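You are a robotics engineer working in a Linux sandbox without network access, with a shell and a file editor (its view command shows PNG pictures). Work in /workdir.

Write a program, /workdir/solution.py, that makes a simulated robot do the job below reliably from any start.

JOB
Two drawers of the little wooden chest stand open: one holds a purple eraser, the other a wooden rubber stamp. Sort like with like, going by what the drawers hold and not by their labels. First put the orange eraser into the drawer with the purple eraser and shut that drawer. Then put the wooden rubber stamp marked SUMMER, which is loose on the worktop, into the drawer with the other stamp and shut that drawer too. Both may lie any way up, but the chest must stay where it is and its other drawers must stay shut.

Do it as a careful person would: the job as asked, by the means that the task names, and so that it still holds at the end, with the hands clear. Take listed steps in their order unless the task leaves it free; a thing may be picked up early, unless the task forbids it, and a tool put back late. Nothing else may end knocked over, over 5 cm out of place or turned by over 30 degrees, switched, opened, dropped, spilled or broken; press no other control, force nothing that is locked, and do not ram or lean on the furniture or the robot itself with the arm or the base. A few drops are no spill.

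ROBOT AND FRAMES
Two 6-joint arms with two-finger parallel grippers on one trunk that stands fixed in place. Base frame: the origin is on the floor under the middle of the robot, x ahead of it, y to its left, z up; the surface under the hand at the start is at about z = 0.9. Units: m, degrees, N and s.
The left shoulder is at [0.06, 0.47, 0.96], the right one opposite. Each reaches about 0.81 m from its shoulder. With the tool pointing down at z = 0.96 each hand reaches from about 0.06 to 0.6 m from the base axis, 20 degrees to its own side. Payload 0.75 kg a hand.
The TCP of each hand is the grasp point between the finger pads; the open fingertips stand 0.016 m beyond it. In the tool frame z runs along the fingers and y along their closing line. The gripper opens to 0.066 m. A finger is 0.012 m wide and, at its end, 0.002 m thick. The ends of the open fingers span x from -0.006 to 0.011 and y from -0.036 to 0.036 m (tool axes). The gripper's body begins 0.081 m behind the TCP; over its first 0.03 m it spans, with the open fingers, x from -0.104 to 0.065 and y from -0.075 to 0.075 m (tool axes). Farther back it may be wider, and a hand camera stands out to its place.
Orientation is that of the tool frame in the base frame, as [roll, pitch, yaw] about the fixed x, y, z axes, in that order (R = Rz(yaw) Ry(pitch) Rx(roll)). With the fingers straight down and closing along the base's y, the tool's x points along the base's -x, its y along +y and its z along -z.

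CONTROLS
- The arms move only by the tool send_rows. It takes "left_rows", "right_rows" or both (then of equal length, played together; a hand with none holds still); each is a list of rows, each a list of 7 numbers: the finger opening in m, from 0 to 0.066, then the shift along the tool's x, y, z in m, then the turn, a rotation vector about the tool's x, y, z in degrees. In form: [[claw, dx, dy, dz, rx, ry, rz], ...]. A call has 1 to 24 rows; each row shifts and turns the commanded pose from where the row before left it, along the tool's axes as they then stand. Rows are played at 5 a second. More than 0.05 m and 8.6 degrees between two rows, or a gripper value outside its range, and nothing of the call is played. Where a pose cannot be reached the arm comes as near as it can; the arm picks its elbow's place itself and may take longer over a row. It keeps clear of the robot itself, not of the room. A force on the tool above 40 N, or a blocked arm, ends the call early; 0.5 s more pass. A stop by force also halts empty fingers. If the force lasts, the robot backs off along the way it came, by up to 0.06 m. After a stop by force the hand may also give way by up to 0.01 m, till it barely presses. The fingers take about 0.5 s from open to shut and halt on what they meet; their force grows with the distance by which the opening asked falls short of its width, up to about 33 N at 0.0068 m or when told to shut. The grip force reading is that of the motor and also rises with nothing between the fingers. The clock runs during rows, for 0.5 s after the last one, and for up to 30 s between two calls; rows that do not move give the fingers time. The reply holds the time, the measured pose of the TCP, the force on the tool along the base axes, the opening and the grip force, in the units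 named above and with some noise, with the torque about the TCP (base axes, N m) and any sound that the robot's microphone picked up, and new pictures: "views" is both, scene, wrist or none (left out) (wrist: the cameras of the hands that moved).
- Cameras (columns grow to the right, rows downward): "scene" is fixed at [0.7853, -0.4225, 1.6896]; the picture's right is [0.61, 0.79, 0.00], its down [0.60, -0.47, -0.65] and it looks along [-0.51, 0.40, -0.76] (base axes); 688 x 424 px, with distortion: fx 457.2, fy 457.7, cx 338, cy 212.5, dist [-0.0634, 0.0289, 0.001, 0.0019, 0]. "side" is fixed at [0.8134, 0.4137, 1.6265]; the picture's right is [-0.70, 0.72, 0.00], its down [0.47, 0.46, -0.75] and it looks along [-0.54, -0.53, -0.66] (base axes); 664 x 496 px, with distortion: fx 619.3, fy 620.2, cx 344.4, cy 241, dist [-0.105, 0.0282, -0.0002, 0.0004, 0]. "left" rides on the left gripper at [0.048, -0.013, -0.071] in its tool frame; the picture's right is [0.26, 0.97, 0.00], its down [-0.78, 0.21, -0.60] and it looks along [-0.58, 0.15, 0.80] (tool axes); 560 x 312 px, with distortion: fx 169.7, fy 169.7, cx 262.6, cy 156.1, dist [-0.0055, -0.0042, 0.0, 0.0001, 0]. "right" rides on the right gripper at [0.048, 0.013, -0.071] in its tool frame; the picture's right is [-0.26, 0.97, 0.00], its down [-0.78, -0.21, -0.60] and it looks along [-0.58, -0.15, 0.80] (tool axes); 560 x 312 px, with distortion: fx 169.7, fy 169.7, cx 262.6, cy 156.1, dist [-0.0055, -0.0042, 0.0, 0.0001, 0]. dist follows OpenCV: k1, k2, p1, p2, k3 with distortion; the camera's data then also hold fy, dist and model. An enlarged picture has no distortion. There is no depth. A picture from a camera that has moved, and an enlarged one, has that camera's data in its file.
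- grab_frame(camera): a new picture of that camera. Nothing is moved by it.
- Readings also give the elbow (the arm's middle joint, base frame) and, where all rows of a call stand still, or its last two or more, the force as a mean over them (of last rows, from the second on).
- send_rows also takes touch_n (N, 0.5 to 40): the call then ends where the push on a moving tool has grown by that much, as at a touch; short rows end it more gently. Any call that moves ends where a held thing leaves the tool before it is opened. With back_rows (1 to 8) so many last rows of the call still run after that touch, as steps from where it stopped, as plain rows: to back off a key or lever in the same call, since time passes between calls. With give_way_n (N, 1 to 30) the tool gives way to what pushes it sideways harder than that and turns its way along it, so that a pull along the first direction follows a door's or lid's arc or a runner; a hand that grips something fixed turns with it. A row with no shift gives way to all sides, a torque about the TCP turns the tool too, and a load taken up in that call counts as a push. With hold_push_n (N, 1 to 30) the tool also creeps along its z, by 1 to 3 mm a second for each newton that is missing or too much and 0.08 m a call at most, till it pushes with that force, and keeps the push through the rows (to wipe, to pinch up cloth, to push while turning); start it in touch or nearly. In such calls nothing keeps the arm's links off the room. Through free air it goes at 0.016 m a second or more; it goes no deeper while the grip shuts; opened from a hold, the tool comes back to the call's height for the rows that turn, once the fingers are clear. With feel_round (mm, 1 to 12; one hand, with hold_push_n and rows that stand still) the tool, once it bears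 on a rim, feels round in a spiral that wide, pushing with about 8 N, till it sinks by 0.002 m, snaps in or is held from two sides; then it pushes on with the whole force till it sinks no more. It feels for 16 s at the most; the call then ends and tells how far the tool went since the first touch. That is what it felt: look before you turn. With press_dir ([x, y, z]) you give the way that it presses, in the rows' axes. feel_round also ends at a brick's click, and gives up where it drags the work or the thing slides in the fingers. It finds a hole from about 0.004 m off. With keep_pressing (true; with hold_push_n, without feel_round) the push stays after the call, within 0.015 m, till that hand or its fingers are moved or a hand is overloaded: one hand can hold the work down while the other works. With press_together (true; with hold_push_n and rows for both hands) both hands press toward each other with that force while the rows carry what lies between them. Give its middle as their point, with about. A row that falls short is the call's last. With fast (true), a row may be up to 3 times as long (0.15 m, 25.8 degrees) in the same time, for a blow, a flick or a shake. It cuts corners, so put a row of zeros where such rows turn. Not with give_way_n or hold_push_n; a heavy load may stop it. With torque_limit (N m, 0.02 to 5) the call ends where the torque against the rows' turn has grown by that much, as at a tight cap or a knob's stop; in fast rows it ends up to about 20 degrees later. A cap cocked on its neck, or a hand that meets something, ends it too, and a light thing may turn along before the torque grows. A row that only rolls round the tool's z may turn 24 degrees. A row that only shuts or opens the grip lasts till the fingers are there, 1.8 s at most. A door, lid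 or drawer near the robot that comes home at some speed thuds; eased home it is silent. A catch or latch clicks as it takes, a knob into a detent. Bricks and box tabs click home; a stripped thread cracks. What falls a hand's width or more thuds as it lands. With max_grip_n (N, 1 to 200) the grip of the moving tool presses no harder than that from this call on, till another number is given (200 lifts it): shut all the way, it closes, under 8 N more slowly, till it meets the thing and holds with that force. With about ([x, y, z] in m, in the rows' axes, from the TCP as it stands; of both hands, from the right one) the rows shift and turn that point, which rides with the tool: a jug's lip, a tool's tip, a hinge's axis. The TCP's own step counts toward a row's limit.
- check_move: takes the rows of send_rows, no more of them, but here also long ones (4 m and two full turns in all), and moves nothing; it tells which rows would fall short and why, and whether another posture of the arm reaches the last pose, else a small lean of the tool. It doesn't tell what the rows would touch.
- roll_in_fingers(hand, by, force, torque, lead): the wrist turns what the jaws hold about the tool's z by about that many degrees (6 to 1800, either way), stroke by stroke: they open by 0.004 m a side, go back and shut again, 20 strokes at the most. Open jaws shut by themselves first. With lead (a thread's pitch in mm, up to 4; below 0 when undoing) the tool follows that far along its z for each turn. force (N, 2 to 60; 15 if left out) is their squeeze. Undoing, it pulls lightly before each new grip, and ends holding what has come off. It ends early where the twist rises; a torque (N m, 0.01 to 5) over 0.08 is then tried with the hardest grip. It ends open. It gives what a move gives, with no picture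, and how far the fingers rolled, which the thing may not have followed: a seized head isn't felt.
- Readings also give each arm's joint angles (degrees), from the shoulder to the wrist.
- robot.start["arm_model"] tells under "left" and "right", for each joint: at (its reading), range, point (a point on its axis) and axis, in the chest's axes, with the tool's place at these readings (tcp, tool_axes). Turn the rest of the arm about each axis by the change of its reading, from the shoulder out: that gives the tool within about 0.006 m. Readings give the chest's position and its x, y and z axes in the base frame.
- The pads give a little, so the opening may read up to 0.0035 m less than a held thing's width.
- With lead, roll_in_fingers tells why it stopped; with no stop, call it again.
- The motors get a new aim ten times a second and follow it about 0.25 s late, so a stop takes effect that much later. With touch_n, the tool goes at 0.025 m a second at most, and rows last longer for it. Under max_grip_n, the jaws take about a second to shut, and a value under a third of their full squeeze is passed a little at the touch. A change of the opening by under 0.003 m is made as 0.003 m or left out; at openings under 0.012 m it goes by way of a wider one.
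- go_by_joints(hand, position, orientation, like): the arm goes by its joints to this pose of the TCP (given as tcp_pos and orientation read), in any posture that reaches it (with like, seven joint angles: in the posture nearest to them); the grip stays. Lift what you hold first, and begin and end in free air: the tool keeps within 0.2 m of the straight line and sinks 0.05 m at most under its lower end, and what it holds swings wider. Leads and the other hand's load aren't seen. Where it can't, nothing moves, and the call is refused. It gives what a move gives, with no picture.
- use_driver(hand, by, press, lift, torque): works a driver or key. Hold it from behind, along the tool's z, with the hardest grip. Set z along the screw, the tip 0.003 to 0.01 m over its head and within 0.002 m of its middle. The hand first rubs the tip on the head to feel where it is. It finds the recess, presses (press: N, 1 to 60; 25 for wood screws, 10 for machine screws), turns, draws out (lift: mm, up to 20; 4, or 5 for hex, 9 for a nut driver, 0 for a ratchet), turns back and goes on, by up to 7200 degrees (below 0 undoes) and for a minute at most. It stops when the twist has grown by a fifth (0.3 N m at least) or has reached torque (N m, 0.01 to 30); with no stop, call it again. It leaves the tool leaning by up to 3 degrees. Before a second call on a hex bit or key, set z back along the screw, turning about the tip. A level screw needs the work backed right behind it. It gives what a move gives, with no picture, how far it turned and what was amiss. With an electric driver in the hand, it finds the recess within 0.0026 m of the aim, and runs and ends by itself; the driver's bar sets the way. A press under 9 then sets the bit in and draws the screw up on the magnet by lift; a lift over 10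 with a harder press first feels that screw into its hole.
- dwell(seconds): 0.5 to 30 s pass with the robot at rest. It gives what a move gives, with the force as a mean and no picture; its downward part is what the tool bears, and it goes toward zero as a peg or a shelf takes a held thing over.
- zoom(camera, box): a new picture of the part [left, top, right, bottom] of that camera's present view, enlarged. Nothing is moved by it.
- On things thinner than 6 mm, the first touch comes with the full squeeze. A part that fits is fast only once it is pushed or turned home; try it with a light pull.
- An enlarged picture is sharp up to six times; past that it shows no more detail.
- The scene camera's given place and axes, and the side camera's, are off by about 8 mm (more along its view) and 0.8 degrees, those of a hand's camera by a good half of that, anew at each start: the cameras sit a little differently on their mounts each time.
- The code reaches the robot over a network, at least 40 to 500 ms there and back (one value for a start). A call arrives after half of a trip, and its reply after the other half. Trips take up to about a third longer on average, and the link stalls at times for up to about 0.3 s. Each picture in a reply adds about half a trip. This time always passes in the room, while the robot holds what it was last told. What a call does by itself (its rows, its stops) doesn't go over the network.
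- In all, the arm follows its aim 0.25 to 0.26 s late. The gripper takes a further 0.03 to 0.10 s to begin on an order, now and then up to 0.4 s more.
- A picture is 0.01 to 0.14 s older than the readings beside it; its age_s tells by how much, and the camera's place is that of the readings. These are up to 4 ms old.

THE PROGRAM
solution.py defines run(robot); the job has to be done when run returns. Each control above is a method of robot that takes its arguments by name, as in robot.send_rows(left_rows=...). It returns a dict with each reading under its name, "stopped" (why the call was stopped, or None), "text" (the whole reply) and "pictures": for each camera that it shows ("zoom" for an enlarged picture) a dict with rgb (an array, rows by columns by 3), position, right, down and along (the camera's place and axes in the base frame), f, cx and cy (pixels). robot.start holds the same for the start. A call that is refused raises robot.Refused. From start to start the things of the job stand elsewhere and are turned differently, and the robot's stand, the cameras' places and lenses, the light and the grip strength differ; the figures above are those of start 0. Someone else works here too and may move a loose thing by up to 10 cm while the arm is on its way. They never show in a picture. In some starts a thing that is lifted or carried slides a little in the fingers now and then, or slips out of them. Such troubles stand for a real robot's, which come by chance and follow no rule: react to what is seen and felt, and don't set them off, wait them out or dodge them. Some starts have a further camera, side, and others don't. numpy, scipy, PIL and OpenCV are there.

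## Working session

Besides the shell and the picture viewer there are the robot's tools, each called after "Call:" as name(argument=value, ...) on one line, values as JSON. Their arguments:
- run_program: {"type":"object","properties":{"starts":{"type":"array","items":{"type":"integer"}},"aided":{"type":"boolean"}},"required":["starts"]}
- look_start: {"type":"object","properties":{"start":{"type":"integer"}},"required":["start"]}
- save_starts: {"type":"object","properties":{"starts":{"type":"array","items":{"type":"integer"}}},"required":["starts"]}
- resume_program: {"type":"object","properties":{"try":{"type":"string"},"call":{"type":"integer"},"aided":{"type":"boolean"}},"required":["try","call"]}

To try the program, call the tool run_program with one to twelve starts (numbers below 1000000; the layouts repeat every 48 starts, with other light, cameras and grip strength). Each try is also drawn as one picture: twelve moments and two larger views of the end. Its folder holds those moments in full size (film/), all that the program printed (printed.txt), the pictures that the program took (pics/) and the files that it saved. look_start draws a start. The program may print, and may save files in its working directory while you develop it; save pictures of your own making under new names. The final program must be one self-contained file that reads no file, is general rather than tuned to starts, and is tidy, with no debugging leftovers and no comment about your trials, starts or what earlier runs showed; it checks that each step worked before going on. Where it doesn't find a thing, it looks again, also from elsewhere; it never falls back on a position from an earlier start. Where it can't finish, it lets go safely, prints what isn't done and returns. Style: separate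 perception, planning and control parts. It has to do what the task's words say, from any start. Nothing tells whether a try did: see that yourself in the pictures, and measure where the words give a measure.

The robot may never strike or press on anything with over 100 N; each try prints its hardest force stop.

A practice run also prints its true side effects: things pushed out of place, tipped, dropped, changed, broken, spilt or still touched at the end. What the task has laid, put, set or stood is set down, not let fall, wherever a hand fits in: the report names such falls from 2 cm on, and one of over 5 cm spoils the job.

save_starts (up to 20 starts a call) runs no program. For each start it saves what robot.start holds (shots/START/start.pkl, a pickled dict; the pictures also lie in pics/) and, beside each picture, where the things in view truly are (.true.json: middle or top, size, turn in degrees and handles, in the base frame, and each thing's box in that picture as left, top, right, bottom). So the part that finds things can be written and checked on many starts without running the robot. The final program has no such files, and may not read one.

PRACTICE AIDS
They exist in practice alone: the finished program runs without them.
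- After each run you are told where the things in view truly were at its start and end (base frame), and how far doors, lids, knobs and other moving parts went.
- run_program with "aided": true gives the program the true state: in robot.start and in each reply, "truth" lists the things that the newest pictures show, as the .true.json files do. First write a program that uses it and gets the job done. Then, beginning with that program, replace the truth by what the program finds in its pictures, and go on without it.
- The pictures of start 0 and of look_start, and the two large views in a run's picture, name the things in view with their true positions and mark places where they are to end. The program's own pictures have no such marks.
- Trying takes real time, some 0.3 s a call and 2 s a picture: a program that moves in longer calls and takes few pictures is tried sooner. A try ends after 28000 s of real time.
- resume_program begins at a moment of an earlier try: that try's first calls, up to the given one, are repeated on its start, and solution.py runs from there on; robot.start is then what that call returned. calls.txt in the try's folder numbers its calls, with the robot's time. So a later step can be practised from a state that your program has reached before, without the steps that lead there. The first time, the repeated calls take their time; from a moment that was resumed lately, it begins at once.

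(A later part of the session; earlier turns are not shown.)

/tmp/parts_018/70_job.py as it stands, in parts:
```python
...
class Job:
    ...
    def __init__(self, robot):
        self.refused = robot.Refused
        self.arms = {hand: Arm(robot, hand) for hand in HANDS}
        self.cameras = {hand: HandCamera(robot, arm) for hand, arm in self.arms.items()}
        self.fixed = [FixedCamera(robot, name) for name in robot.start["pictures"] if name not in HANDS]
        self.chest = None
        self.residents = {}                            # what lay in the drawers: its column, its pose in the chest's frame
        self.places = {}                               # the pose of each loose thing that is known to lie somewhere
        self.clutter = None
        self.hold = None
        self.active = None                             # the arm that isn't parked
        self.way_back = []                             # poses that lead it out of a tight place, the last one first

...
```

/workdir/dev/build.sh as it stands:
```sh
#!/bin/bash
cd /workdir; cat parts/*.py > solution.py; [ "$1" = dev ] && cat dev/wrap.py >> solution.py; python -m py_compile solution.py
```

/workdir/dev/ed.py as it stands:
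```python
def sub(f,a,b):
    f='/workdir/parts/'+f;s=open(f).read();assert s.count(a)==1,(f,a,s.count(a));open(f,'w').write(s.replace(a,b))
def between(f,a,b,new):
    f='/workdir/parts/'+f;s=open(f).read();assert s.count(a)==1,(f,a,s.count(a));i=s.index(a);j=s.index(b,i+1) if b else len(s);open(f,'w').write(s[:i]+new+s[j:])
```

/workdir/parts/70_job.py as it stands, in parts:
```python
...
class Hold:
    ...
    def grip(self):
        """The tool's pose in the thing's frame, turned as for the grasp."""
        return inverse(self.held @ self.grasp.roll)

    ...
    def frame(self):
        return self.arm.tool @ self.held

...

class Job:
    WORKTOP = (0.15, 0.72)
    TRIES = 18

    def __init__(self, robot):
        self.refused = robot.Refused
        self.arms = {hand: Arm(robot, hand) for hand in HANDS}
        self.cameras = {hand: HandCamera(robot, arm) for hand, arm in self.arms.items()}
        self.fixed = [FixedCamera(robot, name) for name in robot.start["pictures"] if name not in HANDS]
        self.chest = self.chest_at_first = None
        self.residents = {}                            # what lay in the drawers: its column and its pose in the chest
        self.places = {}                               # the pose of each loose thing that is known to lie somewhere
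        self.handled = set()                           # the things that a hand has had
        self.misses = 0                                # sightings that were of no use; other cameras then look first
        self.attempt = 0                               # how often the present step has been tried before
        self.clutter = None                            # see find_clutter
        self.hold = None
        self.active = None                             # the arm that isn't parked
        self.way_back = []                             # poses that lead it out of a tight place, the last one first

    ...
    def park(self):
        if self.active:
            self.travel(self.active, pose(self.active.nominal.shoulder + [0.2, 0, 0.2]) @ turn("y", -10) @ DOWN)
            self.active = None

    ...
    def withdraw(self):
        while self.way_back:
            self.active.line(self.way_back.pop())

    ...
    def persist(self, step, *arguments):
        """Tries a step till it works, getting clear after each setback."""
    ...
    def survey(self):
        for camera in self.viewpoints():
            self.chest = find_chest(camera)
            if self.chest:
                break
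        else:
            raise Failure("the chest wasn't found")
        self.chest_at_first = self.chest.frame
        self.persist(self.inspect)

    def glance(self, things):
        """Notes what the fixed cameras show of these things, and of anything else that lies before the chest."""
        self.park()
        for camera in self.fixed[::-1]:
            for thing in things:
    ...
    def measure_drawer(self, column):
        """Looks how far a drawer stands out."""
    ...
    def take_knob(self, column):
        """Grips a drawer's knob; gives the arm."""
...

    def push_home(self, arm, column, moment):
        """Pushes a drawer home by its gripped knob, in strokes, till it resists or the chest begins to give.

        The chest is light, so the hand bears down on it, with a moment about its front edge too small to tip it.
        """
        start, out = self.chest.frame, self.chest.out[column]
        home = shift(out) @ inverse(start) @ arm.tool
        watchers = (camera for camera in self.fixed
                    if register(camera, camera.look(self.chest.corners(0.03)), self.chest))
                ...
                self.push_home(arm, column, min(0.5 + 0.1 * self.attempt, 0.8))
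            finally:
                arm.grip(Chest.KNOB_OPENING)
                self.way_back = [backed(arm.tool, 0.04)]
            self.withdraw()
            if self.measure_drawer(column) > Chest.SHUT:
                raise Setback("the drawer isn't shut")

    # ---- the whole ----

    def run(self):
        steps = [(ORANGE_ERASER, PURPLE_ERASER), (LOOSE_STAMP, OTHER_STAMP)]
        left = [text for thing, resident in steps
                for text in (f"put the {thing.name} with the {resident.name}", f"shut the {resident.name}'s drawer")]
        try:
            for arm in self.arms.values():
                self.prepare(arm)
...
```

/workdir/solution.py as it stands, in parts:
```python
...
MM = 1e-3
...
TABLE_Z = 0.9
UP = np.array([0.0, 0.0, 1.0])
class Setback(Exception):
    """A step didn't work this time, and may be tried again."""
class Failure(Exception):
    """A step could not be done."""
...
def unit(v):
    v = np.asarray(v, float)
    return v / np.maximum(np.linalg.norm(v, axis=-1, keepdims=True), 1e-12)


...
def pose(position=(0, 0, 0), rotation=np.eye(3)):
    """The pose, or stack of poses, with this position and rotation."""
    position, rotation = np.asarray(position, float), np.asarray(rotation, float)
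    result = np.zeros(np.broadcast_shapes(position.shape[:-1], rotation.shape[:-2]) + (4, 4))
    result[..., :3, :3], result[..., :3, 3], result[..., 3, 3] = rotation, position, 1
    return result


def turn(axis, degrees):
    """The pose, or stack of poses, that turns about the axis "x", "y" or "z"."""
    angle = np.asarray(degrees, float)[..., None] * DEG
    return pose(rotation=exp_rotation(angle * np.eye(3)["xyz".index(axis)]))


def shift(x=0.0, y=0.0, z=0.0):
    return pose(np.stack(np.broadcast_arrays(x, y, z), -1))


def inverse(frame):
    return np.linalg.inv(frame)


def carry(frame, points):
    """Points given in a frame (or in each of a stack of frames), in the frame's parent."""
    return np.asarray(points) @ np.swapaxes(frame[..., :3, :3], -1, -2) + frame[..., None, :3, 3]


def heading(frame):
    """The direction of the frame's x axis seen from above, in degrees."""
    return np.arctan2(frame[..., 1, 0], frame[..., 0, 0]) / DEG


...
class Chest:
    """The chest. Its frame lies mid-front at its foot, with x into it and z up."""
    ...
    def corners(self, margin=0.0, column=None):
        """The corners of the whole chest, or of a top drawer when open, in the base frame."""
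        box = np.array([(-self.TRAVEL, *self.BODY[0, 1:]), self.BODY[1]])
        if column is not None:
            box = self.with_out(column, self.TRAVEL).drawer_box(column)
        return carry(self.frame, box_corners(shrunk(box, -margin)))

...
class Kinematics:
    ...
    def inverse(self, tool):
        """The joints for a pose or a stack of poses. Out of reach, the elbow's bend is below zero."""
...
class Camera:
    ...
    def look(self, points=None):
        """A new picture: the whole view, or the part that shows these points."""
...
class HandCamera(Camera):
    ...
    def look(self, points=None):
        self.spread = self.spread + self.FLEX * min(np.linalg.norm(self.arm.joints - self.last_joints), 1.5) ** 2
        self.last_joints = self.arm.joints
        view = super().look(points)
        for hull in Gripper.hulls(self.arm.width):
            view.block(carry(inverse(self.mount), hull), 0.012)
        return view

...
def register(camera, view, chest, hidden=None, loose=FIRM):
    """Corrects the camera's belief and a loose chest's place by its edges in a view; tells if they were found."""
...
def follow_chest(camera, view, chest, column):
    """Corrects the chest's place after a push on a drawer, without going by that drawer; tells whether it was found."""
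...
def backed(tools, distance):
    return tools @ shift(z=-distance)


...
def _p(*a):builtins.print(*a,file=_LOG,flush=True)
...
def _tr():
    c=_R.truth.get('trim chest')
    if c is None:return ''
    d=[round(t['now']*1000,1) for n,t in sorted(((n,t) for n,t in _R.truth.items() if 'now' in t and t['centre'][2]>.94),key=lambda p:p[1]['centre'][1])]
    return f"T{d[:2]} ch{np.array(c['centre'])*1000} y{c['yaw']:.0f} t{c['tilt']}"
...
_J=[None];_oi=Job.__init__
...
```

```bash
cd /workdir && cat parts/35_cameras.py; grep -n "def register" -A26 parts/40_search.py | cut -d- -f2-
```

```text
# =============================================================================
# Perception: cameras that learn where they truly are
# =============================================================================

class Camera:
    """A camera with a believed pose (frame), the covariance of its error (spread) and that error's twists."""

    def __init__(self, robot, name):
        self.robot, self.name, self.lens = robot, name, robot.start["pictures"][name]

    def zoom(self, box):
        return self.robot.zoom(camera=self.name, box=[int(round(v)) for v in box])["pictures"]["zoom"]

    def look(self, points=None):
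        """A new picture: the whole view, or the part that shows these points."""
        size = np.array(self.lens["rgb"].shape[1::-1])
        centre = half = size / 2
        if points is not None:
            seen = carry(inverse(self.frame), points)
            pixels = [self.lens["cx"], self.lens["cy"]] + self.lens["f"] * seen[:, :2] / np.maximum(seen[:, 2:], 0.02)
            low, high = np.clip([pixels.min(0), pixels.max(0)], 0, size)
            half = size / 2 * np.clip(((high - low) / size).max(), 1 / 6, 1)
            centre = np.clip((low + high) / 2, half, size - half)
        return View(self.zoom([*(centre - half), *(centre + half)]), self.frame)

    def fitter(self, view, shape, frame, loose, hidden=None):
        """A fitter for a shape near this pose, which may be off in the loose ways (see freedom), as may the camera."""
        ways = np.c_[self.twists() @ np.linalg.cholesky(self.spread), freedom(pose(frame[:3, 3]), *loose)]
        into_view = inverse(self.frame)
        return Fitter(view, shape, into_view @ frame, twist_map(into_view) @ ways, hidden)

    def learn(self, view, fit, frame, loose):
        """Shares out what a fit shows between the camera's error and the shape's pose; gives that pose."""
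        count = len(self.spread)
        prior, total = block_diag(self.spread, np.eye(6)), np.zeros(count + 6)
        for _ in range(4):
            slope = np.c_[-self.twists(), freedom(pose(frame[:3, 3]), *loose)]
            gain = prior @ slope.T @ np.linalg.inv(slope @ prior @ slope.T)
            change = gain @ (twist_between(frame, self.frame @ fit.frame) + slope @ total) - total
            self.adjust(change[:count])
            frame, total = twisted(frame, slope[:, count:] @ change[count:]), total + change
        left = gain @ twist_map(self.frame)
        self.spread = (prior - gain @ slope @ prior + left @ fit.spread @ left.T)[:count, :count] + self.DRIFT
        view.frame = self.frame
        return frame


class FixedCamera(Camera):
    DRIFT = np.diag([0.05 * DEG] * 3 + [0.5 * MM] * 3) ** 2

    def __init__(self, robot, name):
        super().__init__(robot, name)
        self.frame = camera_frame(self.lens)
        self.spread = np.diag([0.8 * DEG] * 3 + [8 * MM, 8 * MM, 14 * MM]) ** 2

    def twists(self):
        return twist_map(self.frame)

    def adjust(self, change):
        self.frame = twisted(self.frame, self.twists() @ change)


class HandCamera(Camera):
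    """Its error is that of the arm's readings, which changes with the posture."""

    DRIFT = np.diag([0.15 * DEG] * 6 + [0.4 * MM] * 3) ** 2
    FLEX = np.diag([0.6, 1, 1.2, 1.2, 1.5, 1.5, 0, 0, 0]) ** 2 * DEG ** 2      # for each radian of travel

    def __init__(self, robot, arm):
        super().__init__(robot, arm.hand)
        self.arm, self.last_joints = arm, arm.joints
        self.mount = inverse(arm.tool) @ camera_frame(self.lens)
        self.spread = np.diag([1.2 * DEG] + [2.2 * DEG] * 5 + [6 * MM, 6 * MM, 2 * MM]) ** 2

    @property
    def frame(self):
        return self.arm.tool @ self.mount

    def twists(self):
        return self.arm.kinematics.twists(self.arm.joints)

    def adjust(self, change):
        self.arm.kinematics.error += change

    def look(self, points=None):
        self.spread = self.spread + self.FLEX * min(np.linalg.norm(self.arm.joints - self.last_joints), 1.5) ** 2
        self.last_joints = self.arm.joints
        view = super().look(points)
        for hull in Gripper.hulls(self.arm.width):
            view.block(carry(inverse(self.mount), hull), 0.012)
        return view

    def find_mount(self):
        """Finds its place on the hand from the outline of the open fingers; tells whether that worked."""
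        width, height = self.lens["rgb"].shape[1::-1]
        left, top = self.lens["cx"] - width / 4, self.lens["cy"] - height * 0.28
        picture = self.zoom([left, top, left + width / 2, top + height / 2])
        light = picture["rgb"].mean(2, keepdims=True)
        stencil = np.clip(100 + 10 * (light - 0.42 * np.percentile(light, 70)), 30, 200).repeat(3, 2)
        shape, ways = Gripper.outline(self.arm.width), freedom(np.eye(4), [0.7] * 3, [7] * 3)
        rough = Fitter(View(dict(picture, rgb=stencil)), shape, inverse(self.mount), ways).best(400)
        fit = Fitter(View(picture), shape, rough.frame, ways).refine(np.zeros(6))
        if fit.share > 0.7:
            self.mount = inverse(fit.frame)
        return fit.share > 0.7


120:def register(camera, view, chest, hidden=None, loose=FIRM):
    """Corrects the camera's belief and a loose chest's place by its edges in a view; tells if they were found."""
    spread = camera.spread
    for doubt in (1, 9):
        camera.spread = spread * doubt
        fit = camera.fitter(view, chest.shape(), chest.frame, loose, hidden=hidden).best(300)
        if fit.share > 0.42 and fit.count > 40:
            chest.frame = camera.learn(view, fit, chest.frame, loose)
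            return True
    camera.spread = spread
    return False


def borne_out(fit, marks, share):
    """Whether enough of a thing's marks and edges show."""
    return fit.count > 28 and fit.marks > marks and fit.share > max(share, 1.12 - fit.marks)


def fit_thing(camera, view, thing, chest, frames, loose, marks):
    """The pose of a thing on the worktop near one of these, as the camera learns from it; or None."""
    hidden = view.behind(chest.frame, chest.solids())
    fits = [(camera.fitter(view, thing.shape, frame, loose, hidden=hidden).best(150), frame) for frame in frames]
    fits = [(fit, frame) for fit, frame in fits if borne_out(fit, marks, 0.5) or borne_out(fit, 0.95, 0.35)]
    return camera.learn(view, *max(fits, key=lambda pair: pair[0].merit), MOVABLE) if fits else None


def ways_to_rest(thing, frame, pitch):
```

```bash
cd /workdir && cat parts/30_fit.py | sed -n 1,260p | grep -n "class Fit" -A150 | cut -d- -f2- | head -190
```

```text
124:class Fit:
    """A shape's pose in a camera's frame, and how well the picture bears it out."""

    def __init__(self, frame, share=0.0, count=0, marks=0.0, spread=np.eye(6), surprise=np.inf):
        self.frame, self.spread = frame, spread
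        self.share, self.count = share, count          # of the edge points in view, those that were found
        self.marks = marks                             # near 1 if the marks show, 0.5 if hidden, near 0 if missing
        self.surprise = surprise                       # how far it lies from the guess, in spreads
        self.merit = share * np.sqrt(count) * (0.5 + marks)


135:class Fitter:
    """Finds a shape's pose in the camera's frame near a guess, within the given freedom.

    hidden tells which points something else hides. On a dark ground, the shape is the bright side of its outline.
    """

    def __init__(self, view, shape, guess, ways, hidden=None, dark_ground=True):
        self.view, self.shape, self.guess, self.hidden, self.dark_ground = view, shape, guess, hidden, dark_ground
        self.pivot = guess[:3, 3]
        ways = np.r_[ways[:3], ways[3:] + np.cross(ways[:3].T, self.pivot).T]
        self.ways = np.linalg.cholesky(ways @ ways.T + 1e-12 * np.eye(6))

    def frames(self, x):
        twist = x @ self.ways.T
        return pose(self.pivot + twist[..., 3:], exp_rotation(twist[..., :3]) @ self.guess[:3, :3])

    def samples(self, frame):
        """The edge points in view, their normals in the picture (toward the bright side), and if that side is known."""
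        view, shape = self.view, self.shape
        eye = inverse(frame)[:3, 3]
        points, tangents, lit = shape.seen_from(eye)
        seen = carry(frame, points)
        pixels = view.pixels(seen)
        keep = (seen[:, 2] > 0.02) & view.free(pixels)
        if self.hidden is not None:
            keep &= ~self.hidden(seen)
        points, pixels = points[keep], pixels[keep]
        along = unit(view.pixels(carry(frame, points + MM * tangents[keep])) - pixels)
        normals = np.c_[-along[:, 1], along[:, 0]]
        side = ((view.pixels(carry(frame, points + MM * lit[keep])) - pixels) * normals).sum(1)
        known = np.abs(side) > 1e-3
        solid = [np.isfinite(ray_depth(eye, view.rays(pixels + s * normals) @ frame[:3, :3], shape.boxes))
                 for s in (1.5, -1.5)]
        rim = solid[0] != solid[1]
        side = np.where(rim, np.where(solid[0], 1, -1), np.where(side < 0, -1, 1))
        return points, normals * side[:, None], np.where(rim, self.dark_ground, known)

    def marks(self, frames):
        """How well the shape's marks show in each of these poses.

        What is hidden in the first one is left out, and a mark on the shape's border counts only in its outline.
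        """
        view, eye, core = self.view, inverse(frames[0])[:3, 3], shrunk(self.shape.boxes, 0.2 * MM)
        total, weight = np.full(len(frames), 0.15), 0.3
        for quality, points in self.shape.marks:
            seen = carry(frames, points.reshape(-1, 3))
            pixels = view.pixels(seen).reshape(len(frames), -1, 6, 2)
            shown = view.free(pixels[0]).all(1) & (np.linalg.norm(pixels[0, :, 1] - pixels[0, :, 4], axis=1) > 2)
            shown &= ray_depth(eye, points[:, 1] - eye, core) > 1
            if box_distance(points[8, 4], core) > 2 * MM:
                shown &= np.isinf(ray_depth(eye, points[:, 4] - eye, core))
            if self.hidden is not None and shown.any():
                shown &= ~self.hidden(seen[0, 2::6]) & ~self.hidden(seen[0, 5::6])
            if shown.any():
                normal = unit(np.cross(points[-1, 0] - points[0, 0], points[0, 1] - points[0, 0]))
                size = shown.mean() * ramp(abs(normal @ unit(eye - points[8, 0])), 0.1, 0.3)
                values = view.between_pixels(view.quality(quality), pixels[:, shown]).mean(1)
                total += size * np.clip((values[:, :3] - values[:, 3:]).mean(1), -1, 1)
                weight += size
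        return total / weight

    def step(self, x, seen, normals, errors, weights):
        """One Gauss-Newton step for each start x; also gives the information matrix."""
        flat = np.concatenate([normals, -(normals * seen[..., :2]).sum(-1, keepdims=True) / seen[..., 2:]], -1)
        by_point = self.view.f * flat / seen[..., 2:]
        lever = seen - self.frames(x)[..., None, :3, 3]
        slope = np.concatenate([np.cross(lever, by_point), by_point], -1) @ self.ways
        weighted = np.swapaxes(slope * weights[..., None], -1, -2)
        information = weighted @ slope + np.eye(6)
        return x - np.linalg.solve(information, weighted @ errors[..., None] + x[..., None])[..., 0], information

    def search(self, starts, keep=4):
        """Pulls many random starts onto the picture's straight edges; gives the best distinct results."""
        view = self.view
        points, normals, known = self.samples(self.guess)
        if len(points) < 8:
            return []
        rng = np.random.default_rng(0)
        chosen = rng.permutation(len(points))[:160]
        points, normals, known = points[chosen], normals[chosen], known[chosen]
        bins = np.rint(np.arctan2(normals[:, 1], normals[:, 0]) / (2 * np.pi) * view.BINS).astype(int) % view.BINS
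        other = np.where(known, bins, (bins + view.BINS // 2) % view.BINS)
        lines, nearest, distance = view.lines()
        x = rng.normal(size=(starts, 6)) * np.linspace(0, 1.5, starts)[:, None]
        for reach in (12, 9, 7, 5, 4, 3, 2.5, 2, 1.5, 1.5):
            seen = carry(self.frames(x), points)
            seen[..., 2] = np.maximum(seen[..., 2], 0.01)
            pixels = view.pixels(seen)
            row, column = view.index(pixels)
            best = np.where(distance[bins, row, column] <= distance[other, row, column], bins, other)
            line = lines[nearest[best, row, column]]
            errors = (line[..., :2] * pixels).sum(-1) - line[..., 2]
            misses = np.maximum(np.abs(errors), distance[best, row, column] - 1)
            weights = view.free(pixels) / (1 + (misses / reach) ** 2) ** 2
            x = self.step(x, seen, line[..., :2], errors, weights / reach ** 2 * 2)[0]
        results = []
        for k in np.argsort(0.002 * (x ** 2).sum(1) - weights.mean(1) - 0.4 * self.marks(self.frames(x))):
            if all(np.abs(pixels[k] - pixels[j]).mean() > 1.0 for j in results):
                results.append(k)
                if len(results) == keep:
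                    break
        return x[results]

    def edges_near(self, pixels, normals, known, reach):
        """For each point, how far along its normal the picture's edge lies, and whether there is one."""
        offsets = np.arange(-reach - 1, reach + 1.01, 0.5)
        along = np.c_[-normals[:, 1], normals[:, 0]]
        profile = 0
        for aside in (-2, -1, 0, 1, 2):
            at = ((pixels + aside * along)[:, None] + offsets[:, None] * normals[:, None]).astype(np.float32)
            profile = profile + cv2.remap(self.view.channels, at[..., 0], at[..., 1], cv2.INTER_LINEAR) / 5
        rise = profile[:, 2:] - profile[:, :-2]
        rise = np.where(known[:, None, None], rise, np.abs(rise)).max(-1)
        before, middle, after = rise[:, :-2], rise[:, 1:-1], rise[:, 2:]
        peaks = np.where((middle >= before) & (middle > after), middle, 0)
        k = (peaks / (1 + (offsets[2:-2] / reach) ** 2)).argmax(1)
        a, b, c = (np.take_along_axis(v, k[:, None], 1)[:, 0] for v in (before, middle, after))
        strong = np.take_along_axis(peaks, k[:, None], 1)[:, 0] > 3.0
        return offsets[2:-2][k] + 0.25 * (a - c) / np.minimum(a - 2 * b + c, -1e-6) * strong, strong

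    def refine(self, x, reaches=(3, 2.5, 2, 2)):
        """Fits the edges to a fraction of a pixel, starting from x."""
        for reach in reaches:
            frame = self.frames(x)
            points, normals, known = self.samples(frame)
            if len(points) < 8:
```

```bash
cd /workdir && grep -n "^FIRM\|^MOVABLE" -B1 -A1 parts/*.py; grep -n "^def " parts/10_geometry.py; grep -n "class Chest" -A75 parts/20_models.py | cut -d- -f2- | cut -c1-130; cat dev/ed.py; cat dev/x_ends.py
```

```text
parts/40_search.py-102-
parts/40_search.py:103:FIRM = ((0, 0, 0), (0, 0, 0))
parts/40_search.py:104:MOVABLE = ((0.3, 0.3, 40), (100, 100, 0.3))            # where a loose thing lay is no guide to a camera's own place
parts/40_search.py-105-
31:def unit(v):
36:def exp_rotation(vector):
41:def log_rotation(matrix):
45:def pose(position=(0, 0, 0), rotation=np.eye(3)):
53:def turn(axis, degrees):
59:def shift(x=0.0, y=0.0, z=0.0):
63:def inverse(frame):
67:def carry(frame, points):
72:def heading(frame):
77:def gap(a, b):
82:def blend(a, b, share):
88:def twist_between(a, b):
94:def twisted(frame, twist):
100:def twist_map(frame):
106:def freedom(frame, turns, shifts):
111:def ramp(values, zero, one):
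115:def shrunk(box, margin):
120:def box_corners(box):
124:def box_frame_points(box, step):
132:def box_grid(box, counts):
138:def ray_depth(origin, rays, boxes):
148:def box_distance(points, boxes):
63:class Chest:
    """The chest. Its frame lies mid-front at its foot, with x into it and z up."""

    BODY = np.array([[0, -120, 0], [110, 120, 104]]) * MM
    COLUMNS = np.array([-78.67, 0.0, 78.67]) * MM      # the drawers' middles along y
    HALF, WALL, TRAVEL, LENGTH = 36 * MM, 3 * MM, 75 * MM, 102 * MM
    BOTTOM, FLOOR, RIM, CEILING = 55 * MM, 58 * MM, 98 * MM, 100 * MM
    SHUT, KNOB_OPENING = 1.5 * MM, 34 * MM             # how far a shut drawer may stand out; the fingers round a knob
    LABEL_HALF, LABEL_Z = 22 * MM, np.array([82, 94]) * MM
    ROW_PITCH, KNOB_Z, KNOB_RADIUS, KNOB_LENGTH = 50 * MM, 70 * MM, 7 * MM, 17 * MM

    def __init__(self, frame, out):
        self.frame = frame
        self.out = list(out)                           # how far each top drawer stands out

    def with_out(self, column, out):
        return Chest(self.frame, self.out[:column] + [out] + self.out[column + 1:])

    def corners(self, margin=0.0, column=None):
        """The corners of the whole chest, or of a top drawer when open, in the base frame."""
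        box = np.array([(-self.TRAVEL, *self.BODY[0, 1:]), self.BODY[1]])
        if column is not None:
            box = self.with_out(column, self.TRAVEL).drawer_box(column)
        return carry(self.frame, box_corners(shrunk(box, -margin)))

    def drawer_box(self, column):
        """The part of a top drawer that stands out."""
        y = self.COLUMNS[column]
        return np.array([(-self.out[column], y - self.HALF, self.BOTTOM), (0, y + self.HALF, self.RIM)])

    def drawer_boards(self, column):
        y, front = self.COLUMNS[column], -self.out[column]
        back, inner = front + self.LENGTH, self.HALF - self.WALL
        return [((front, y - self.HALF, self.BOTTOM), (front + self.WALL, y + self.HALF, self.RIM)),
                ((front, y - self.HALF, self.BOTTOM), (back, y - inner, self.RIM)),
                ((front, y + inner, self.BOTTOM), (back, y + self.HALF, self.RIM)),
                ((front, y - self.HALF, self.BOTTOM), (back, y + self.HALF, self.FLOOR))]

    def knob_box(self, column, top_row=True):
        y, r = self.COLUMNS[column], self.KNOB_RADIUS
        front, z = (-self.out[column], self.KNOB_Z) if top_row else (0, self.KNOB_Z - self.ROW_PITCH)
        return (front - self.KNOB_LENGTH, y - r, z - r), (front, y + r, z + r)

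    def drawer_edges(self, column):
        y, front = self.COLUMNS[column], -self.out[column]
        if self.out[column] < 4 * MM:
            return self.front_edges(y, front, 0)
        w, i, behind, rim, low = self.HALF, self.HALF - self.WALL, front + self.WALL, self.RIM, self.BOTTOM
        edges = [((front, y - w, rim), (front, y + w, rim), (1, 0, 0)),
                 ((behind, y - i, rim), (behind, y + i, rim), (-1, 0, 0)),
                 ((front, y - w, low), (front, y + w, low), UP)]
        for s in (-1, 1):
            edges += [((front, y + s * w, rim), (0, y + s * w, rim), (0, -s, 0)),
                      ((behind, y + s * i, rim), (0, y + s * i, rim), (0, s, 0)),
                      ((front, y + s * w, low), (0, y + s * w, low), UP),
                      ((front, y + s * w, low), (front, y + s * w, rim), (0, 0, 0))]
        return edges

    def front_edges(self, y, x, drop):
        w, low, top = self.HALF, self.BOTTOM - drop, self.RIM - drop
        return [((x, y - w, top), (x, y + w, top), -UP), ((x, y - w, low), (x, y + w, low), UP),
                ((x, y - w, low), (x, y - w, top), (0, 1, 0)), ((x, y + w, low), (x, y + w, top), (0, -1, 0))]

    def solids(self, hollow=False):
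        """Its boxes. Hollow, its body is the top board alone."""
        boxes = [np.array([(*self.BODY[0, :2], self.CEILING), self.BODY[1]]) if hollow else self.BODY]
        for column in range(3):
            boxes += [self.knob_box(column), self.knob_box(column, top_row=False)]
            if self.out[column] > 1 * MM:
                boxes += self.drawer_boards(column)
        return boxes

    def holds(self, column, points):
        """Whether these points lie inside a top drawer, low enough for it to shut."""
        x, y, z = carry(inverse(self.frame), points).T
        inside = x.min() > -self.out[column] - MM and np.abs(y - self.COLUMNS[column]).max() < self.HALF + MM
def sub(f,a,b):
    f='/workdir/parts/'+f;s=open(f).read();assert s.count(a)==1,(f,a,s.count(a));open(f,'w').write(s.replace(a,b))
def between(f,a,b,new):
    f='/workdir/parts/'+f;s=open(f).read();assert s.count(a)==1,(f,a,s.count(a));i=s.index(a);j=s.index(b,i+1) if b else len(s);open(f,'w').write(s[:i]+new+s[j:])

# ---- practice: first move each thing by its ends (_MODE 1) or by a drag (_MODE 2) ----
_done={};_opp=Job.plan_pick
def _pp(self,thing,resident,grasp,may_stage):
    global plan_stowing,plan_staging
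    n=_done.get(thing,0);_done[thing]=n+1
    if n>=len(_MODES):return _opp(self,thing,resident,grasp,may_stage)
    if _MODES[n]==2:return None
    a,b=plan_stowing,plan_staging
    plan_stowing=lambda k,r,g,be,f:a(k,r,g,be,f) if f is None else (-30,None)
    plan_staging=lambda k,r,c,g,f,ag:b(k,r,c,g,f,ag) if g is not grasp else (-30,None,None)
    try:return _opp(self,thing,resident,grasp,may_stage)
    finally:plan_stowing,plan_staging=a,b
Job.plan_pick=_pp
```

```bash
cd /workdir && cp -r parts dev/parts_v1 && python - <<'EOF'
exec(open('/workdir/dev/ed.py').read())
f='70_job.py'
sub(f,'''class Job:
    WORKTOP''','''class Knob:
    """A drawer's knob in a hand, while a camera watches the chest. stood is the place where the chest belongs."""

    def __init__(self, arm, camera, chest, column, stood):
        self.arm, self.camera, self.chest, self.column, self.stood = arm, camera, chest, column, stood
        self.out = chest.out[column]
        self.home = shift(self.out) @ inverse(chest.frame) @ arm.tool

    @property
    def creep(self):
        """How far the chest is out of its place at the knob, along its own axes."""
        knob = np.array([-self.out - Chest.KNOB_LENGTH, Chest.COLUMNS[self.column], Chest.KNOB_Z])
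        return carry(inverse(self.stood) @ self.chest.frame, [knob])[0] - knob

    def push(self, start, end, ahead, down, step):
        """Takes the drawer from standing out so far to so far, on the knob's own line, with about these forces."""
        start, end = (self.chest.frame @ shift(-out, -self.creep[1]) @ self.home for out in (start, end))
        self.arm.push(start, end, self.chest.frame[:3, :3] @ [ahead, 0, -down], step)

    def watch(self):
        follow_chest(self.camera, self.camera.look(self.chest.corners(0.03)), self.chest, self.column)
        self.out = self.home[0, 3] - (inverse(self.chest.frame) @ self.arm.tool)[0, 3]
        self.chest.out[self.column] = np.clip(self.out, 0, Chest.TRAVEL)

    def draw_back(self):
        """Draws the chest back to its place, taking some of its weight so that it comes sooner than the drawer."""
        for _ in range(3):
            creep = self.creep
            if np.linalg.norm(creep) < 2.5 * MM:
                break
            force = self.stood[:3, :3] @ (1.5 * UP - 2.5 * unit(creep))
            self.arm.push(self.arm.tool, self.stood @ shift(-self.out) @ self.home, force, 2 * MM)
            self.watch()
            if self.creep[0] > creep[0] - 1 * MM and self.out < Chest.TRAVEL - 5 * MM:
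                break

    def push_home(self, moment):
        """Pushes the drawer home in strokes, till it resists or the chest begins to give.

        The chest is light, so the hand bears down on it, with a moment about its front edge too small to tip it.
        """
        lead, crept, resistance = 0, [self.creep[0]], [np.inf]
        for _ in range(12):
            goal = max(self.out - 0.02, 6 * MM) if self.out > 9 * MM else min(self.out, 0) - 1.5 * MM
            down = min(moment / (max(self.out, 0) + 0.013), 12)
            self.push(self.out - lead, goal - lead, 3.5, down, 4 * MM if goal > 0 else 0.6 * MM)
            self.watch()
            crept.append(self.creep[0])
            resistance.append(-self.arm.force @ self.stood[:3, 0])
            if crept[-1] > crept[0] + 8 * MM:
                self.draw_back()
                raise Setback("the chest slid with the drawer")
            slid = crept[-1] - crept[-2]
            if goal < 0 and (resistance[-1] > resistance[-2] + 3 or slid > 0.8 * MM or self.out < -2.5 * MM):
                break
            lead = np.clip(lead + self.out - goal, -4 * MM, 4 * MM)
            moment += 0.1 * (slid > 2.5 * MM and moment < 0.65)
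        self.push(self.out - lead - 0.5 * MM, self.out - lead - 0.6 * MM, 2.7, 0, 1 * MM)


class Job:
    WORKTOP''')
sub(f,'''        self.chest = self.chest_at_first = None
''','''        self.chest = None
        self.first_sights = {}                         # the chest's first pose in the frame of each fixed camera
''')
sub(f,'''        self.chest_at_first = self.chest.frame
        self.persist(self.inspect)
''','''        self.persist(self.inspect)
        self.persist(self.park)
        for camera in self.fixed:
            if register(camera, camera.look(self.chest.corners(0.03)), self.chest):
                self.first_sights[camera] = inverse(camera.frame) @ self.chest.frame
''')
between(f,'''    def push_home(self, arm, column, moment):''','''    # ---- the whole ----''','''    def watcher(self, arm):
        """A camera that sees the chest past this arm, and where the chest stood at first by that camera."""
        for camera, sight in self.first_sights.items():
            if register(camera, camera.look(self.chest.corners(0.03)), self.chest):
                eye, ray = camera.frame[:3, 3], camera.frame[:3, :3] @ sight[:3, 3]
                return camera, pose(eye + ray * (TABLE_Z - eye[2]) / ray[2]) @ turn("z", heading(camera.frame @ sight))
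        return self.cameras[arm.hand], self.chest.frame

    def shut(self, column):
        """Shuts a drawer and sees that it is shut."""
        if self.measure_drawer(column) > Chest.SHUT:
            arm = self.take_knob(column)
            try:
                camera, stood = self.watcher(arm)
                knob = Knob(arm, camera, self.chest, column, stood)
                knob.draw_back()
                if knob.creep[0] > 0.025:
                    raise Failure("the drawer can't be shut without moving the chest")
                knob.push_home(min(0.5 + 0.1 * self.attempt, 0.8))
            finally:
                arm.grip(Chest.KNOB_OPENING)
                self.way_back = [backed(arm.tool, 0.04)]
            self.withdraw()
            if self.measure_drawer(column) > Chest.SHUT:
                raise Setback("the drawer isn't shut")

''')
EOF
cat > dev/x_shut.py <<'EOF'

# ---- practice: only shut the drawers; _SHOVE: push the chest on after each closing, then draw it back ----
Job.stow=lambda self,a,b:None
Job.glance=lambda self,a:self.park()
_ow=Knob.watch
def _w(self):
    _ow(self);_p('      creep',self.creep*1000,'out',round(self.out*1000,1),_tr())
Knob.watch=_w
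_oki=Knob.__init__
def _ki(self,*a):
    _oki(self,*a);_p('      knob',self.camera.name,'creep',self.creep*1000,_tr())
Knob.__init__=_ki
_oph=Knob.push_home
def _ph(self,m):
    _oph(self,m)
    if _SHOVE and _J[0].attempt==0:
        self.watch();_p('   shove');self.push(self.out,self.out-.008,3.5,0,.002);self.watch()
        if self.column==1 or _SHOVE==2:_p('   back');self.draw_back()
Knob.push_home=_ph
EOF
dev/build.sh dev; cat dev/x_shut.py >> solution.py; echo "_SHOVE=1" >> solution.py
```

```text
(no output)
```

Call:
run_program(starts=[446,399,379], aided=true)

```text
start 446: the program ran to its end; ended at 161 s after 79 calls; force stops 0; side effects: none; picture: runs/032_start446/film.png
truly, at the start (base frame, m): eraser middle [0.453, -0.156, 0.906], turned -24.0 degrees; inside of the tags drawer top [0.521, 0.071, 0.958], turned -90.0 degrees; tags drawer middle [0.518, 0.071, 0.97], slid to 0.075 (shut 0.0, open 0.075); summer stamp middle [0.434, 0.263, 0.913], turned -82.0 degrees; inside of the gems drawer top [0.521, 0.15, 0.958], turned -90.0 degrees; gems drawer middle [0.518, 0.15, 0.97], slid to 0.075 (shut 0.0, open 0.075); school stamp middle [0.54, 0.15, 0.971], turned -90.0 degrees; eraser middle [0.54, 0.072, 0.964], turned -90.0 degrees; buttons drawer middle [0.593, 0.229, 0.97], slid to 0.0 (shut 0.0, open 0.075); trim chest middle [0.6, 0.15, 0.952], turned -90.0 degrees; studs drawer middle [0.593, 0.229, 0.92], slid to 0.0 (shut 0.0, open 0.075); scraps drawer middle [0.593, 0.071, 0.92], slid to 0.0 (shut 0.0, open 0.075); foam square middle [0.545, 0.431, 0.901], turned -90.0 degrees; foam square middle [0.558, 0.419, 0.901], turned -90.0 degrees; foam square middle [0.558, 0.431, 0.901], turned -90.0 degrees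; foam square middle [0.57, 0.419, 0.901], turned -90.0 degrees
truly, at the end (base frame, m): eraser middle [0.453, -0.156, 0.906], turned -24.0 degrees; tags drawer middle [0.594, 0.072, 0.97], slid to 0.0 (shut 0.0, open 0.075); summer stamp middle [0.434, 0.263, 0.913], turned -82.0 degrees; inside of the gems drawer top [0.596, 0.15, 0.958], turned -89.0 degrees; gems drawer middle [0.593, 0.15, 0.97], slid to 0.0002 (shut 0.0, open 0.075); foam square middle [0.533, 0.469, 0.901], turned -90.0 degrees; foam square middle [0.545, 0.469, 0.901], turned -90.0 degrees; foam square middle [0.545, 0.481, 0.901], turned -90.0 degrees; foam square middle [0.545, 0.456, 0.901], turned -90.0 degrees; foam square middle [0.545, 0.493, 0.901], turned -90.0 degrees; foam square middle [0.545, 0.506, 0.901], turned -90.0 degrees; foam square middle [0.545, 0.431, 0.901], turned -90.0 degrees; foam square middle [0.558, 0.469, 0.901], turned -90.0 degrees; foam square middle [0.558, 0.481, 0.901], turned -90.0 degrees; foam square middle [0.558, 0.456, 0.901], turned -90.0 degrees; foam square middle [0.558, 0.493, 0.901], turned -90.0 degrees
truly, parts that move: tags drawer slides from 0 (shut) to 75 (open) mm: 75 at the start, -0 to 75 on the way, 0 at the end; gems drawer slides from 0 (shut) to 75 (open) mm: 75 at the start, -0 to 75 on the way, 0.2 at the end; buttons drawer slides from 0 (shut) to 75 (open) mm: 0 at the start, 0 to 0 on the way, 0 at the end; studs drawer slides from 0 (shut) to 75 (open) mm: 0 at the start, 0 to 0 on the way, 0 at the end; scraps drawer slides from 0 (shut) to 75 (open) mm: 0 at the start, 0 to 0 on the way, 0 at the end; spares drawer slides from 0 (shut) to 75 (open) mm: 0 at the start, 0 to 0 on the way, 0 at the end
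Done: put the orange eraser with the purple eraser
Done: shut the purple eraser's drawer
Done: put the SUMMER stamp with the other stamp
Done: shut the other stamp's drawer
cpu 16 calls 79

start 399: the program ran to its end; ended at 125 s after 82 calls; force stops 0; side effects: none; picture: runs/032_start399/film.png
truly, at the start (base frame, m): eraser middle [0.473, 0.286, 0.906], turned -39.0 degrees; inside of the tags drawer top [0.521, 0.471, 0.958], turned -90.0 degrees; tags drawer middle [0.518, 0.471, 0.97], slid to 0.075 (shut 0.0, open 0.075); summer stamp middle [0.364, 0.708, 0.913], turned 74.0 degrees; inside of the gems drawer top [0.521, 0.55, 0.958], turned -90.0 degrees; gems drawer middle [0.518, 0.55, 0.97], slid to 0.075 (shut 0.0, open 0.075); eraser middle [0.54, 0.472, 0.964], turned -90.0 degrees; school stamp middle [0.54, 0.55, 0.971], turned -90.0 degrees
truly, at the end (base frame, m): eraser middle [0.473, 0.286, 0.906], turned -39.0 degrees; inside of the tags drawer top [0.596, 0.471, 0.958], turned -90.0 degrees; tags drawer middle [0.593, 0.471, 0.97], slid to 0.0 (shut 0.0, open 0.075); summer stamp middle [0.364, 0.708, 0.913], turned 74.0 degrees; inside of the gems drawer top [0.595, 0.55, 0.958], turned -90.0 degrees; gems drawer middle [0.593, 0.55, 0.97], slid to 0.0003 (shut 0.0, open 0.075); eraser middle [0.616, 0.473, 0.964], turned -90.0 degrees; school stamp middle [0.614, 0.55, 0.971], turned -90.0 degrees; scraps drawer middle [0.593, 0.471, 0.92], slid to 0.0 (shut 0.0, open 0.075); trim chest middle [0.6, 0.55, 0.952], turned -90.0 degrees; buttons drawer middle [0.593, 0.629, 0.97], slid to 0.0 (shut 0.0, open 0.075); spares drawer middle [0.593, 0.55, 0.92], slid to 0.0 (shut 0.0, open 0.075); studs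 drawer middle [0.593, 0.629, 0.92], slid to 0.0 (shut 0.0, open 0.075)
truly, parts that move: tags drawer slides from 0 (shut) to 75 (open) mm: 75 at the start, -0 to 75 on the way, 0 at the end; gems drawer slides from 0 (shut) to 75 (open) mm: 75 at the start, -0 to 75 on the way, 0.3 at the end; scraps drawer slides from 0 (shut) to 75 (open) mm: 0 at the start, 0 to 0 on the way, 0 at the end; buttons drawer slides from 0 (shut) to 75 (open) mm: 0 at the start, 0 to 0 on the way, 0 at the end; studs drawer slides from 0 (shut) to 75 (open) mm: 0 at the start, 0 to 0 on the way, 0 at the end; spares drawer slides from 0 (shut) to 75 (open) mm: 0 at the start, 0 to 0 on the way, 0 at the end; top middle drawer unit drawer slides from 0 (shut) to 475 (open) mm: 0 at the start, 0 to 0 on the way, 0 at the end; second middle drawer unit drawer slides from 0 (shut) to 475 (open) mm: 0 at the start, 0 to 0 on the way, 0 at the end
Done: put the orange eraser with the purple eraser
Done: shut the purple eraser's drawer
Done: put the SUMMER stamp with the other stamp
Done: shut the other stamp's drawer
cpu 18 calls 82

start 379: the program ran to its end; ended at 132 s after 83 calls; force stops 0; side effects: none; picture: runs/032_start379/film.png
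truly, at the start (base frame, m): eraser middle [0.369, -0.238, 0.906], turned 0.0 degrees; inside of the tags drawer top [0.571, -0.179, 0.958], turned -90.0 degrees; tags drawer middle [0.568, -0.179, 0.97], slid to 0.075 (shut 0.0, open 0.075); summer stamp middle [0.511, -0.083, 0.913], turned -176.0 degrees; inside of the gems drawer top [0.571, -0.1, 0.958], turned -90.0 degrees; gems drawer middle [0.568, -0.1, 0.97], slid to 0.075 (shut 0.0, open 0.075); eraser middle [0.59, -0.178, 0.964], turned -90.0 degrees; school stamp middle [0.59, -0.1, 0.971], turned -90.0 degrees; foam square middle [0.583, 0.256, 0.901], turned -90.0 degrees; foam square middle [0.583, 0.243, 0.901], turned -90.0 degrees; foam square middle [0.595, 0.256, 0.901], turned -90.0 degrees; top left drawer unit drawer middle [0.527, 0.55, 0.779], slid to 0.0 (shut 0.0, open 0.475)
truly, at the end (base frame, m): eraser middle [0.369, -0.238, 0.906], turned 0.0 degrees; tags drawer middle [0.643, -0.181, 0.97], slid to 0.0 (shut 0.0, open 0.075); summer stamp middle [0.511, -0.083, 0.913], turned -176.0 degrees; inside of the gems drawer top [0.645, -0.102, 0.958], turned -90.0 degrees; gems drawer middle [0.643, -0.102, 0.97], slid to 0.0001 (shut 0.0, open 0.075)
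truly, parts that move: tags drawer slides from 0 (shut) to 75 (open) mm: 75 at the start, -0 to 75 on the way, 0 at the end; gems drawer slides from 0 (shut) to 75 (open) mm: 75 at the start, -0 to 75 on the way, 0.1 at the end; top left drawer unit drawer slides from 0 (shut) to 475 (open) mm: 0 at the start, 0 to 0 on the way, 0 at the end; spares drawer slides from 0 (shut) to 75 (open) mm: 0 at the start, 0 to 0 on the way, 0 at the end; buttons drawer slides from 0 (shut) to 75 (open) mm: 0 at the start, 0 to 0 on the way, 0 at the end; top middle drawer unit drawer slides from 0 (shut) to 475 (open) mm: 0 at the start, 0 to 0 on the way, 0 at the end; scraps drawer slides from 0 (shut) to 75 (open) mm: 0 at the start, 0 to 0 on the way, 0 at the end; studs drawer slides from 0 (shut) to 75 (open) mm: 0 at the start, 0 to 0 on the way, 0 at the end
Done: put the orange eraser with the purple eraser
Done: shut the purple eraser's drawer
Done: put the SUMMER stamp with the other stamp
Done: shut the other stamp's drawer
cpu 17 calls 83
```

```bash
cd /workdir && for d in runs/032_start*; do echo "== $d"; grep -E "\] shut|creep|shove|back|Trying|TEXT" $d/log.txt | cut -c1-150 | sed 's/  */ /g'; done
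```

```text
== runs/032_start379
[16] shut 0
 knob scene creep [-0.4 0.3 0. ] T[75.0, 75.0] ch[ 650. -100. 952.] y-90 t0
 creep [0.8 0.2 0. ] out 55.0 T[55.7, 75.0] ch[ 651. -100. 952.] y-90 t0
 creep [0.8 0.3 0. ] out 32.7 T[33.6, 75.0] ch[ 651. -100. 952.] y-90 t0
 creep [0.8 0.5 0. ] out 11.2 T[12.4, 75.0] ch[651. -99. 952.] y-90 t0
 creep [0.8 0.5 0. ] out 6.0 T[7.0, 75.0] ch[651. -99. 952.] y-90 t0
 creep [1. 0.6 0. ] out -1.0 T[-0.0, 75.0] ch[652. -99. 952.] y-90 t0
 creep [1.7 0.7 0. ] out -1.7 T[-0.0, 75.0] ch[652. -99. 952.] y-90 t0
 creep [3.1 1. 0. ] out -1.9 T[-0.0, 75.0] ch[653. -99. 952.] y-89 t0
 creep [2.9 0.4 0. ] out -1.8 T[0.0, 75.0] ch[653. -99. 952.] y-89 t0
 shove
 creep [10.4 -1.5 0. ] out -2.8 T[-0.0, 75.0] ch[ 659. -100. 952.] y-88 t0
[48] shut 1
 knob scene creep [ 9.2 -5.9 -0. ] T[-0.0, 75.0] ch[ 659. -100. 952.] y-88 t0
 creep [-0.2 0.1 -0. ] out 75.2 T[0.0, 75.0] ch[649. -99. 952.] y-90 t0
 creep [ 1.3 1.5 -0. ] out 56.2 T[0.0, 56.4] ch[651. -99. 952.] y-90 t0
 creep [ 1.5 1.5 -0. ] out 34.5 T[0.0, 34.5] ch[651. -99. 952.] y-90 t0
 creep [ 1.7 1.3 -0. ] out 14.5 T[0.0, 14.5] ch[651. -99. 952.] y-90 t0
 creep [ 1.7 1.3 -0. ] out 6.3 T[0.0, 6.2] ch[651. -99. 952.] y-90 t0
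 creep [ 1.9 1.2 -0. ] out -0.7 T[0.0, -0.0] ch[651. -99. 952.] y-90 t0
 creep [ 3.1 1.7 -0. ] out -1.5 T[0.0, -0.0] ch[652. -98. 952.] y-91 t0
 creep [ 3.2 1.7 -0. ] out -1.3 T[0.0, 0.0] ch[653. -98. 952.] y-91 t0
 shove
 creep [ 7.7 0.1 -0. ] out -2.4 T[0.0, -0.0] ch[ 658. -100. 952.] y-90 t0
 back
 creep [ 0.7 -1.9 -0. ] out -0.8 T[0.0, 0.1] ch[ 650. -102. 952.] y-90 t0
== runs/032_start399
[16] shut 0
 knob scene creep [ 0.1 -0.1 -0. ] T[74.9, 75.0] ch[600. 550. 952.] y-90 t0
 creep [ 0.9 -0.5 -0. ] out 54.6 T[54.6, 75.0] ch[601. 550. 952.] y-90 t0
 creep [ 1. -0.4 -0. ] out 32.5 T[32.9, 75.0] ch[601. 550. 952.] y-90 t0
 creep [ 1.3 -0.3 -0. ] out 12.8 T[13.2, 75.0] ch[601. 550. 952.] y-90 t0
 creep [ 1.4 -0.3 -0. ] out 5.3 T[6.0, 75.0] ch[601. 550. 952.] y-90 t0
 creep [ 1.6 -0.3 -0. ] out -0.2 T[0.1, 75.0] ch[601. 550. 952.] y-90 t0
 creep [ 3.1 -0.4 -0. ] out -0.7 T[-0.0, 75.0] ch[602. 551. 952.] y-89 t0
 creep [ 3.9 -0.3 -0. ] out -0.5 T[-0.0, 75.0] ch[603. 551. 952.] y-89 t0
 shove
 creep [10.4 -0.9 -0. ] out -1.3 T[-0.0, 75.0] ch[608. 552. 952.] y-88 t0
[47] shut 1
 knob scene creep [ 8.7 -5.1 -0. ] T[0.0, 74.9] ch[608. 551. 952.] y-88 t0
 creep [ 0.5 1.2 -0. ] out 75.5 T[0.0, 75.0] ch[600. 553. 952.] y-90 t0
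 creep [ 2.4 2.2 -0. ] out 56.3 T[0.0, 55.8] ch[602. 553. 952.] y-90 t0
 creep [ 2.5 2.3 -0. ] out 34.8 T[0.0, 34.4] ch[602. 553. 952.] y-90 t0
 creep [ 2.5 2.3 -0. ] out 14.3 T[0.0, 13.8] ch[602. 553. 952.] y-90 t0
 creep [ 2.3 2.3 -0. ] out 6.2 T[0.0, 5.7] ch[602. 553. 952.] y-90 t0
 creep [ 3.6 2.1 -0. ] out -0.3 T[0.0, -0.0] ch[604. 553. 952.] y-90 t0
 creep [ 4.1 2. -0. ] out -0.2 T[0.0, -0.0] ch[604. 553. 952.] y-90 t0
 shove
 creep [10.7 0.3 -0. ] out -1.3 T[0.0, -0.0] ch[612. 551. 952.] y-90 t0
 back
 creep [ 2.5 -0.6 -0. ] out 0.9 T[0.0, 0.2] ch[602. 550. 952.] y-90 t0
 creep [ 0.9 -0.2 -0. ] out 1.6 T[0.0, 0.3] ch[600. 550. 952.] y-90 t0
== runs/032_start446
[16] shut 0
 knob scene creep [ 0.6 -0.8 -0. ] T[74.9, 75.0] ch[600. 150. 952.] y-90 t0
 creep [ 3.8 -2.4 -0. ] out 59.7 T[59.3, 75.0] ch[602. 150. 952.] y-89 t0
 creep [ 5.2 -2.5 -0. ] out 38.1 T[38.0, 75.0] ch[603. 150. 952.] y-88 t0
 creep [ 5.5 -2. -0. ] out 15.7 T[15.7, 75.0] ch[603. 150. 952.] y-88 t0
 creep [ 5.7 -1.9 -0. ] out 5.7 T[5.8, 75.0] ch[603. 150. 952.] y-88 t0
 creep [ 6.8 -2.3 -0. ] out -0.3 T[-0.0, 75.0] ch[604. 150. 952.] y-88 t0
 creep [ 7.2 -2.5 -0. ] out -0.2 T[-0.0, 75.0] ch[605. 150. 952.] y-88 t0
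 shove
 creep [11.1 -3.1 -0. ] out -0.6 T[-0.0, 75.0] ch[608. 150. 952.] y-87 t0
[44] shut 1
 knob scene creep [ 8.3 -8. 0. ] T[-0.0, 74.9] ch[608. 150. 952.] y-87 t0
 creep [ 1.6 -0.2 0. ] out 76.2 T[0.0, 75.0] ch[601. 152. 952.] y-89 t0
 creep [1.8 0. 0. ] out 55.3 T[0.0, 54.1] ch[601. 152. 952.] y-89 t0
 creep [2. 0.1 0. ] out 35.3 T[0.0, 34.1] ch[601. 152. 952.] y-89 t0
 creep [2.2 0.3 0. ] out 14.0 T[0.0, 12.8] ch[601. 152. 952.] y-89 t0
 creep [2.4 0.3 0. ] out 5.2 T[0.0, 3.7] ch[601. 152. 952.] y-89 t0
 creep [ 4.3 -0.7 0. ] out 1.1 T[0.0, -0.0] ch[603. 151. 952.] y-89 t0
 creep [ 4.6 -0.9 0. ] out 1.2 T[0.0, 0.0] ch[604. 150. 952.] y-89 t0
 shove
 creep [ 9.6 -1.5 0. ] out 0.4 T[0.0, -0.0] ch[609. 150. 952.] y-89 t0
 back
 creep [ 2.4 -0.7 0. ] out 1.6 T[0.0, 0.1] ch[601. 150. 952.] y-89 t0
 creep [ 1.7 -0.7 0. ] out 1.9 T[0.0, 0.2] ch[600. 150. 952.] y-89 t0
```

```bash
cd /workdir && python - <<'EOF'
exec(open('/workdir/dev/ed.py').read())
f='70_job.py'
sub(f,'''    def draw_back(self):
        """Draws the chest back to its place, taking some of its weight so that it comes sooner than the drawer."""''','''    def draw_back(self, within=2.5 * MM):
        """Draws the chest back to its place, taking some of its weight so that it comes sooner than the drawer."""''')
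sub(f,'''            if np.linalg.norm(creep) < 2.5 * MM:''','''            if np.linalg.norm(creep) < within:''')
sub(f,'''        self.push(self.out - lead - 0.5 * MM, self.out - lead - 0.6 * MM, 2.7, 0, 1 * MM)
''','''        self.push(self.out - lead - 0.5 * MM, self.out - lead - 0.6 * MM, 2.7, 0, 1 * MM)
        self.watch()
''')
sub(f,'''                knob.push_home(min(0.5 + 0.1 * self.attempt, 0.8))
''','''                knob.push_home(min(0.5 + 0.1 * self.attempt, 0.8))
                knob.draw_back((3.5 + 2 * self.attempt) * MM)
''')
sub(f,'''        """Shuts a drawer and sees that it is shut."""''','''        """Shuts a drawer, keeping the chest in its place, and sees that it is shut."""''')
EOF
dev/build.sh; awk 'length>120' solution.py; cp solution.py dev/final_v2.py
```

```text
(no output)
```

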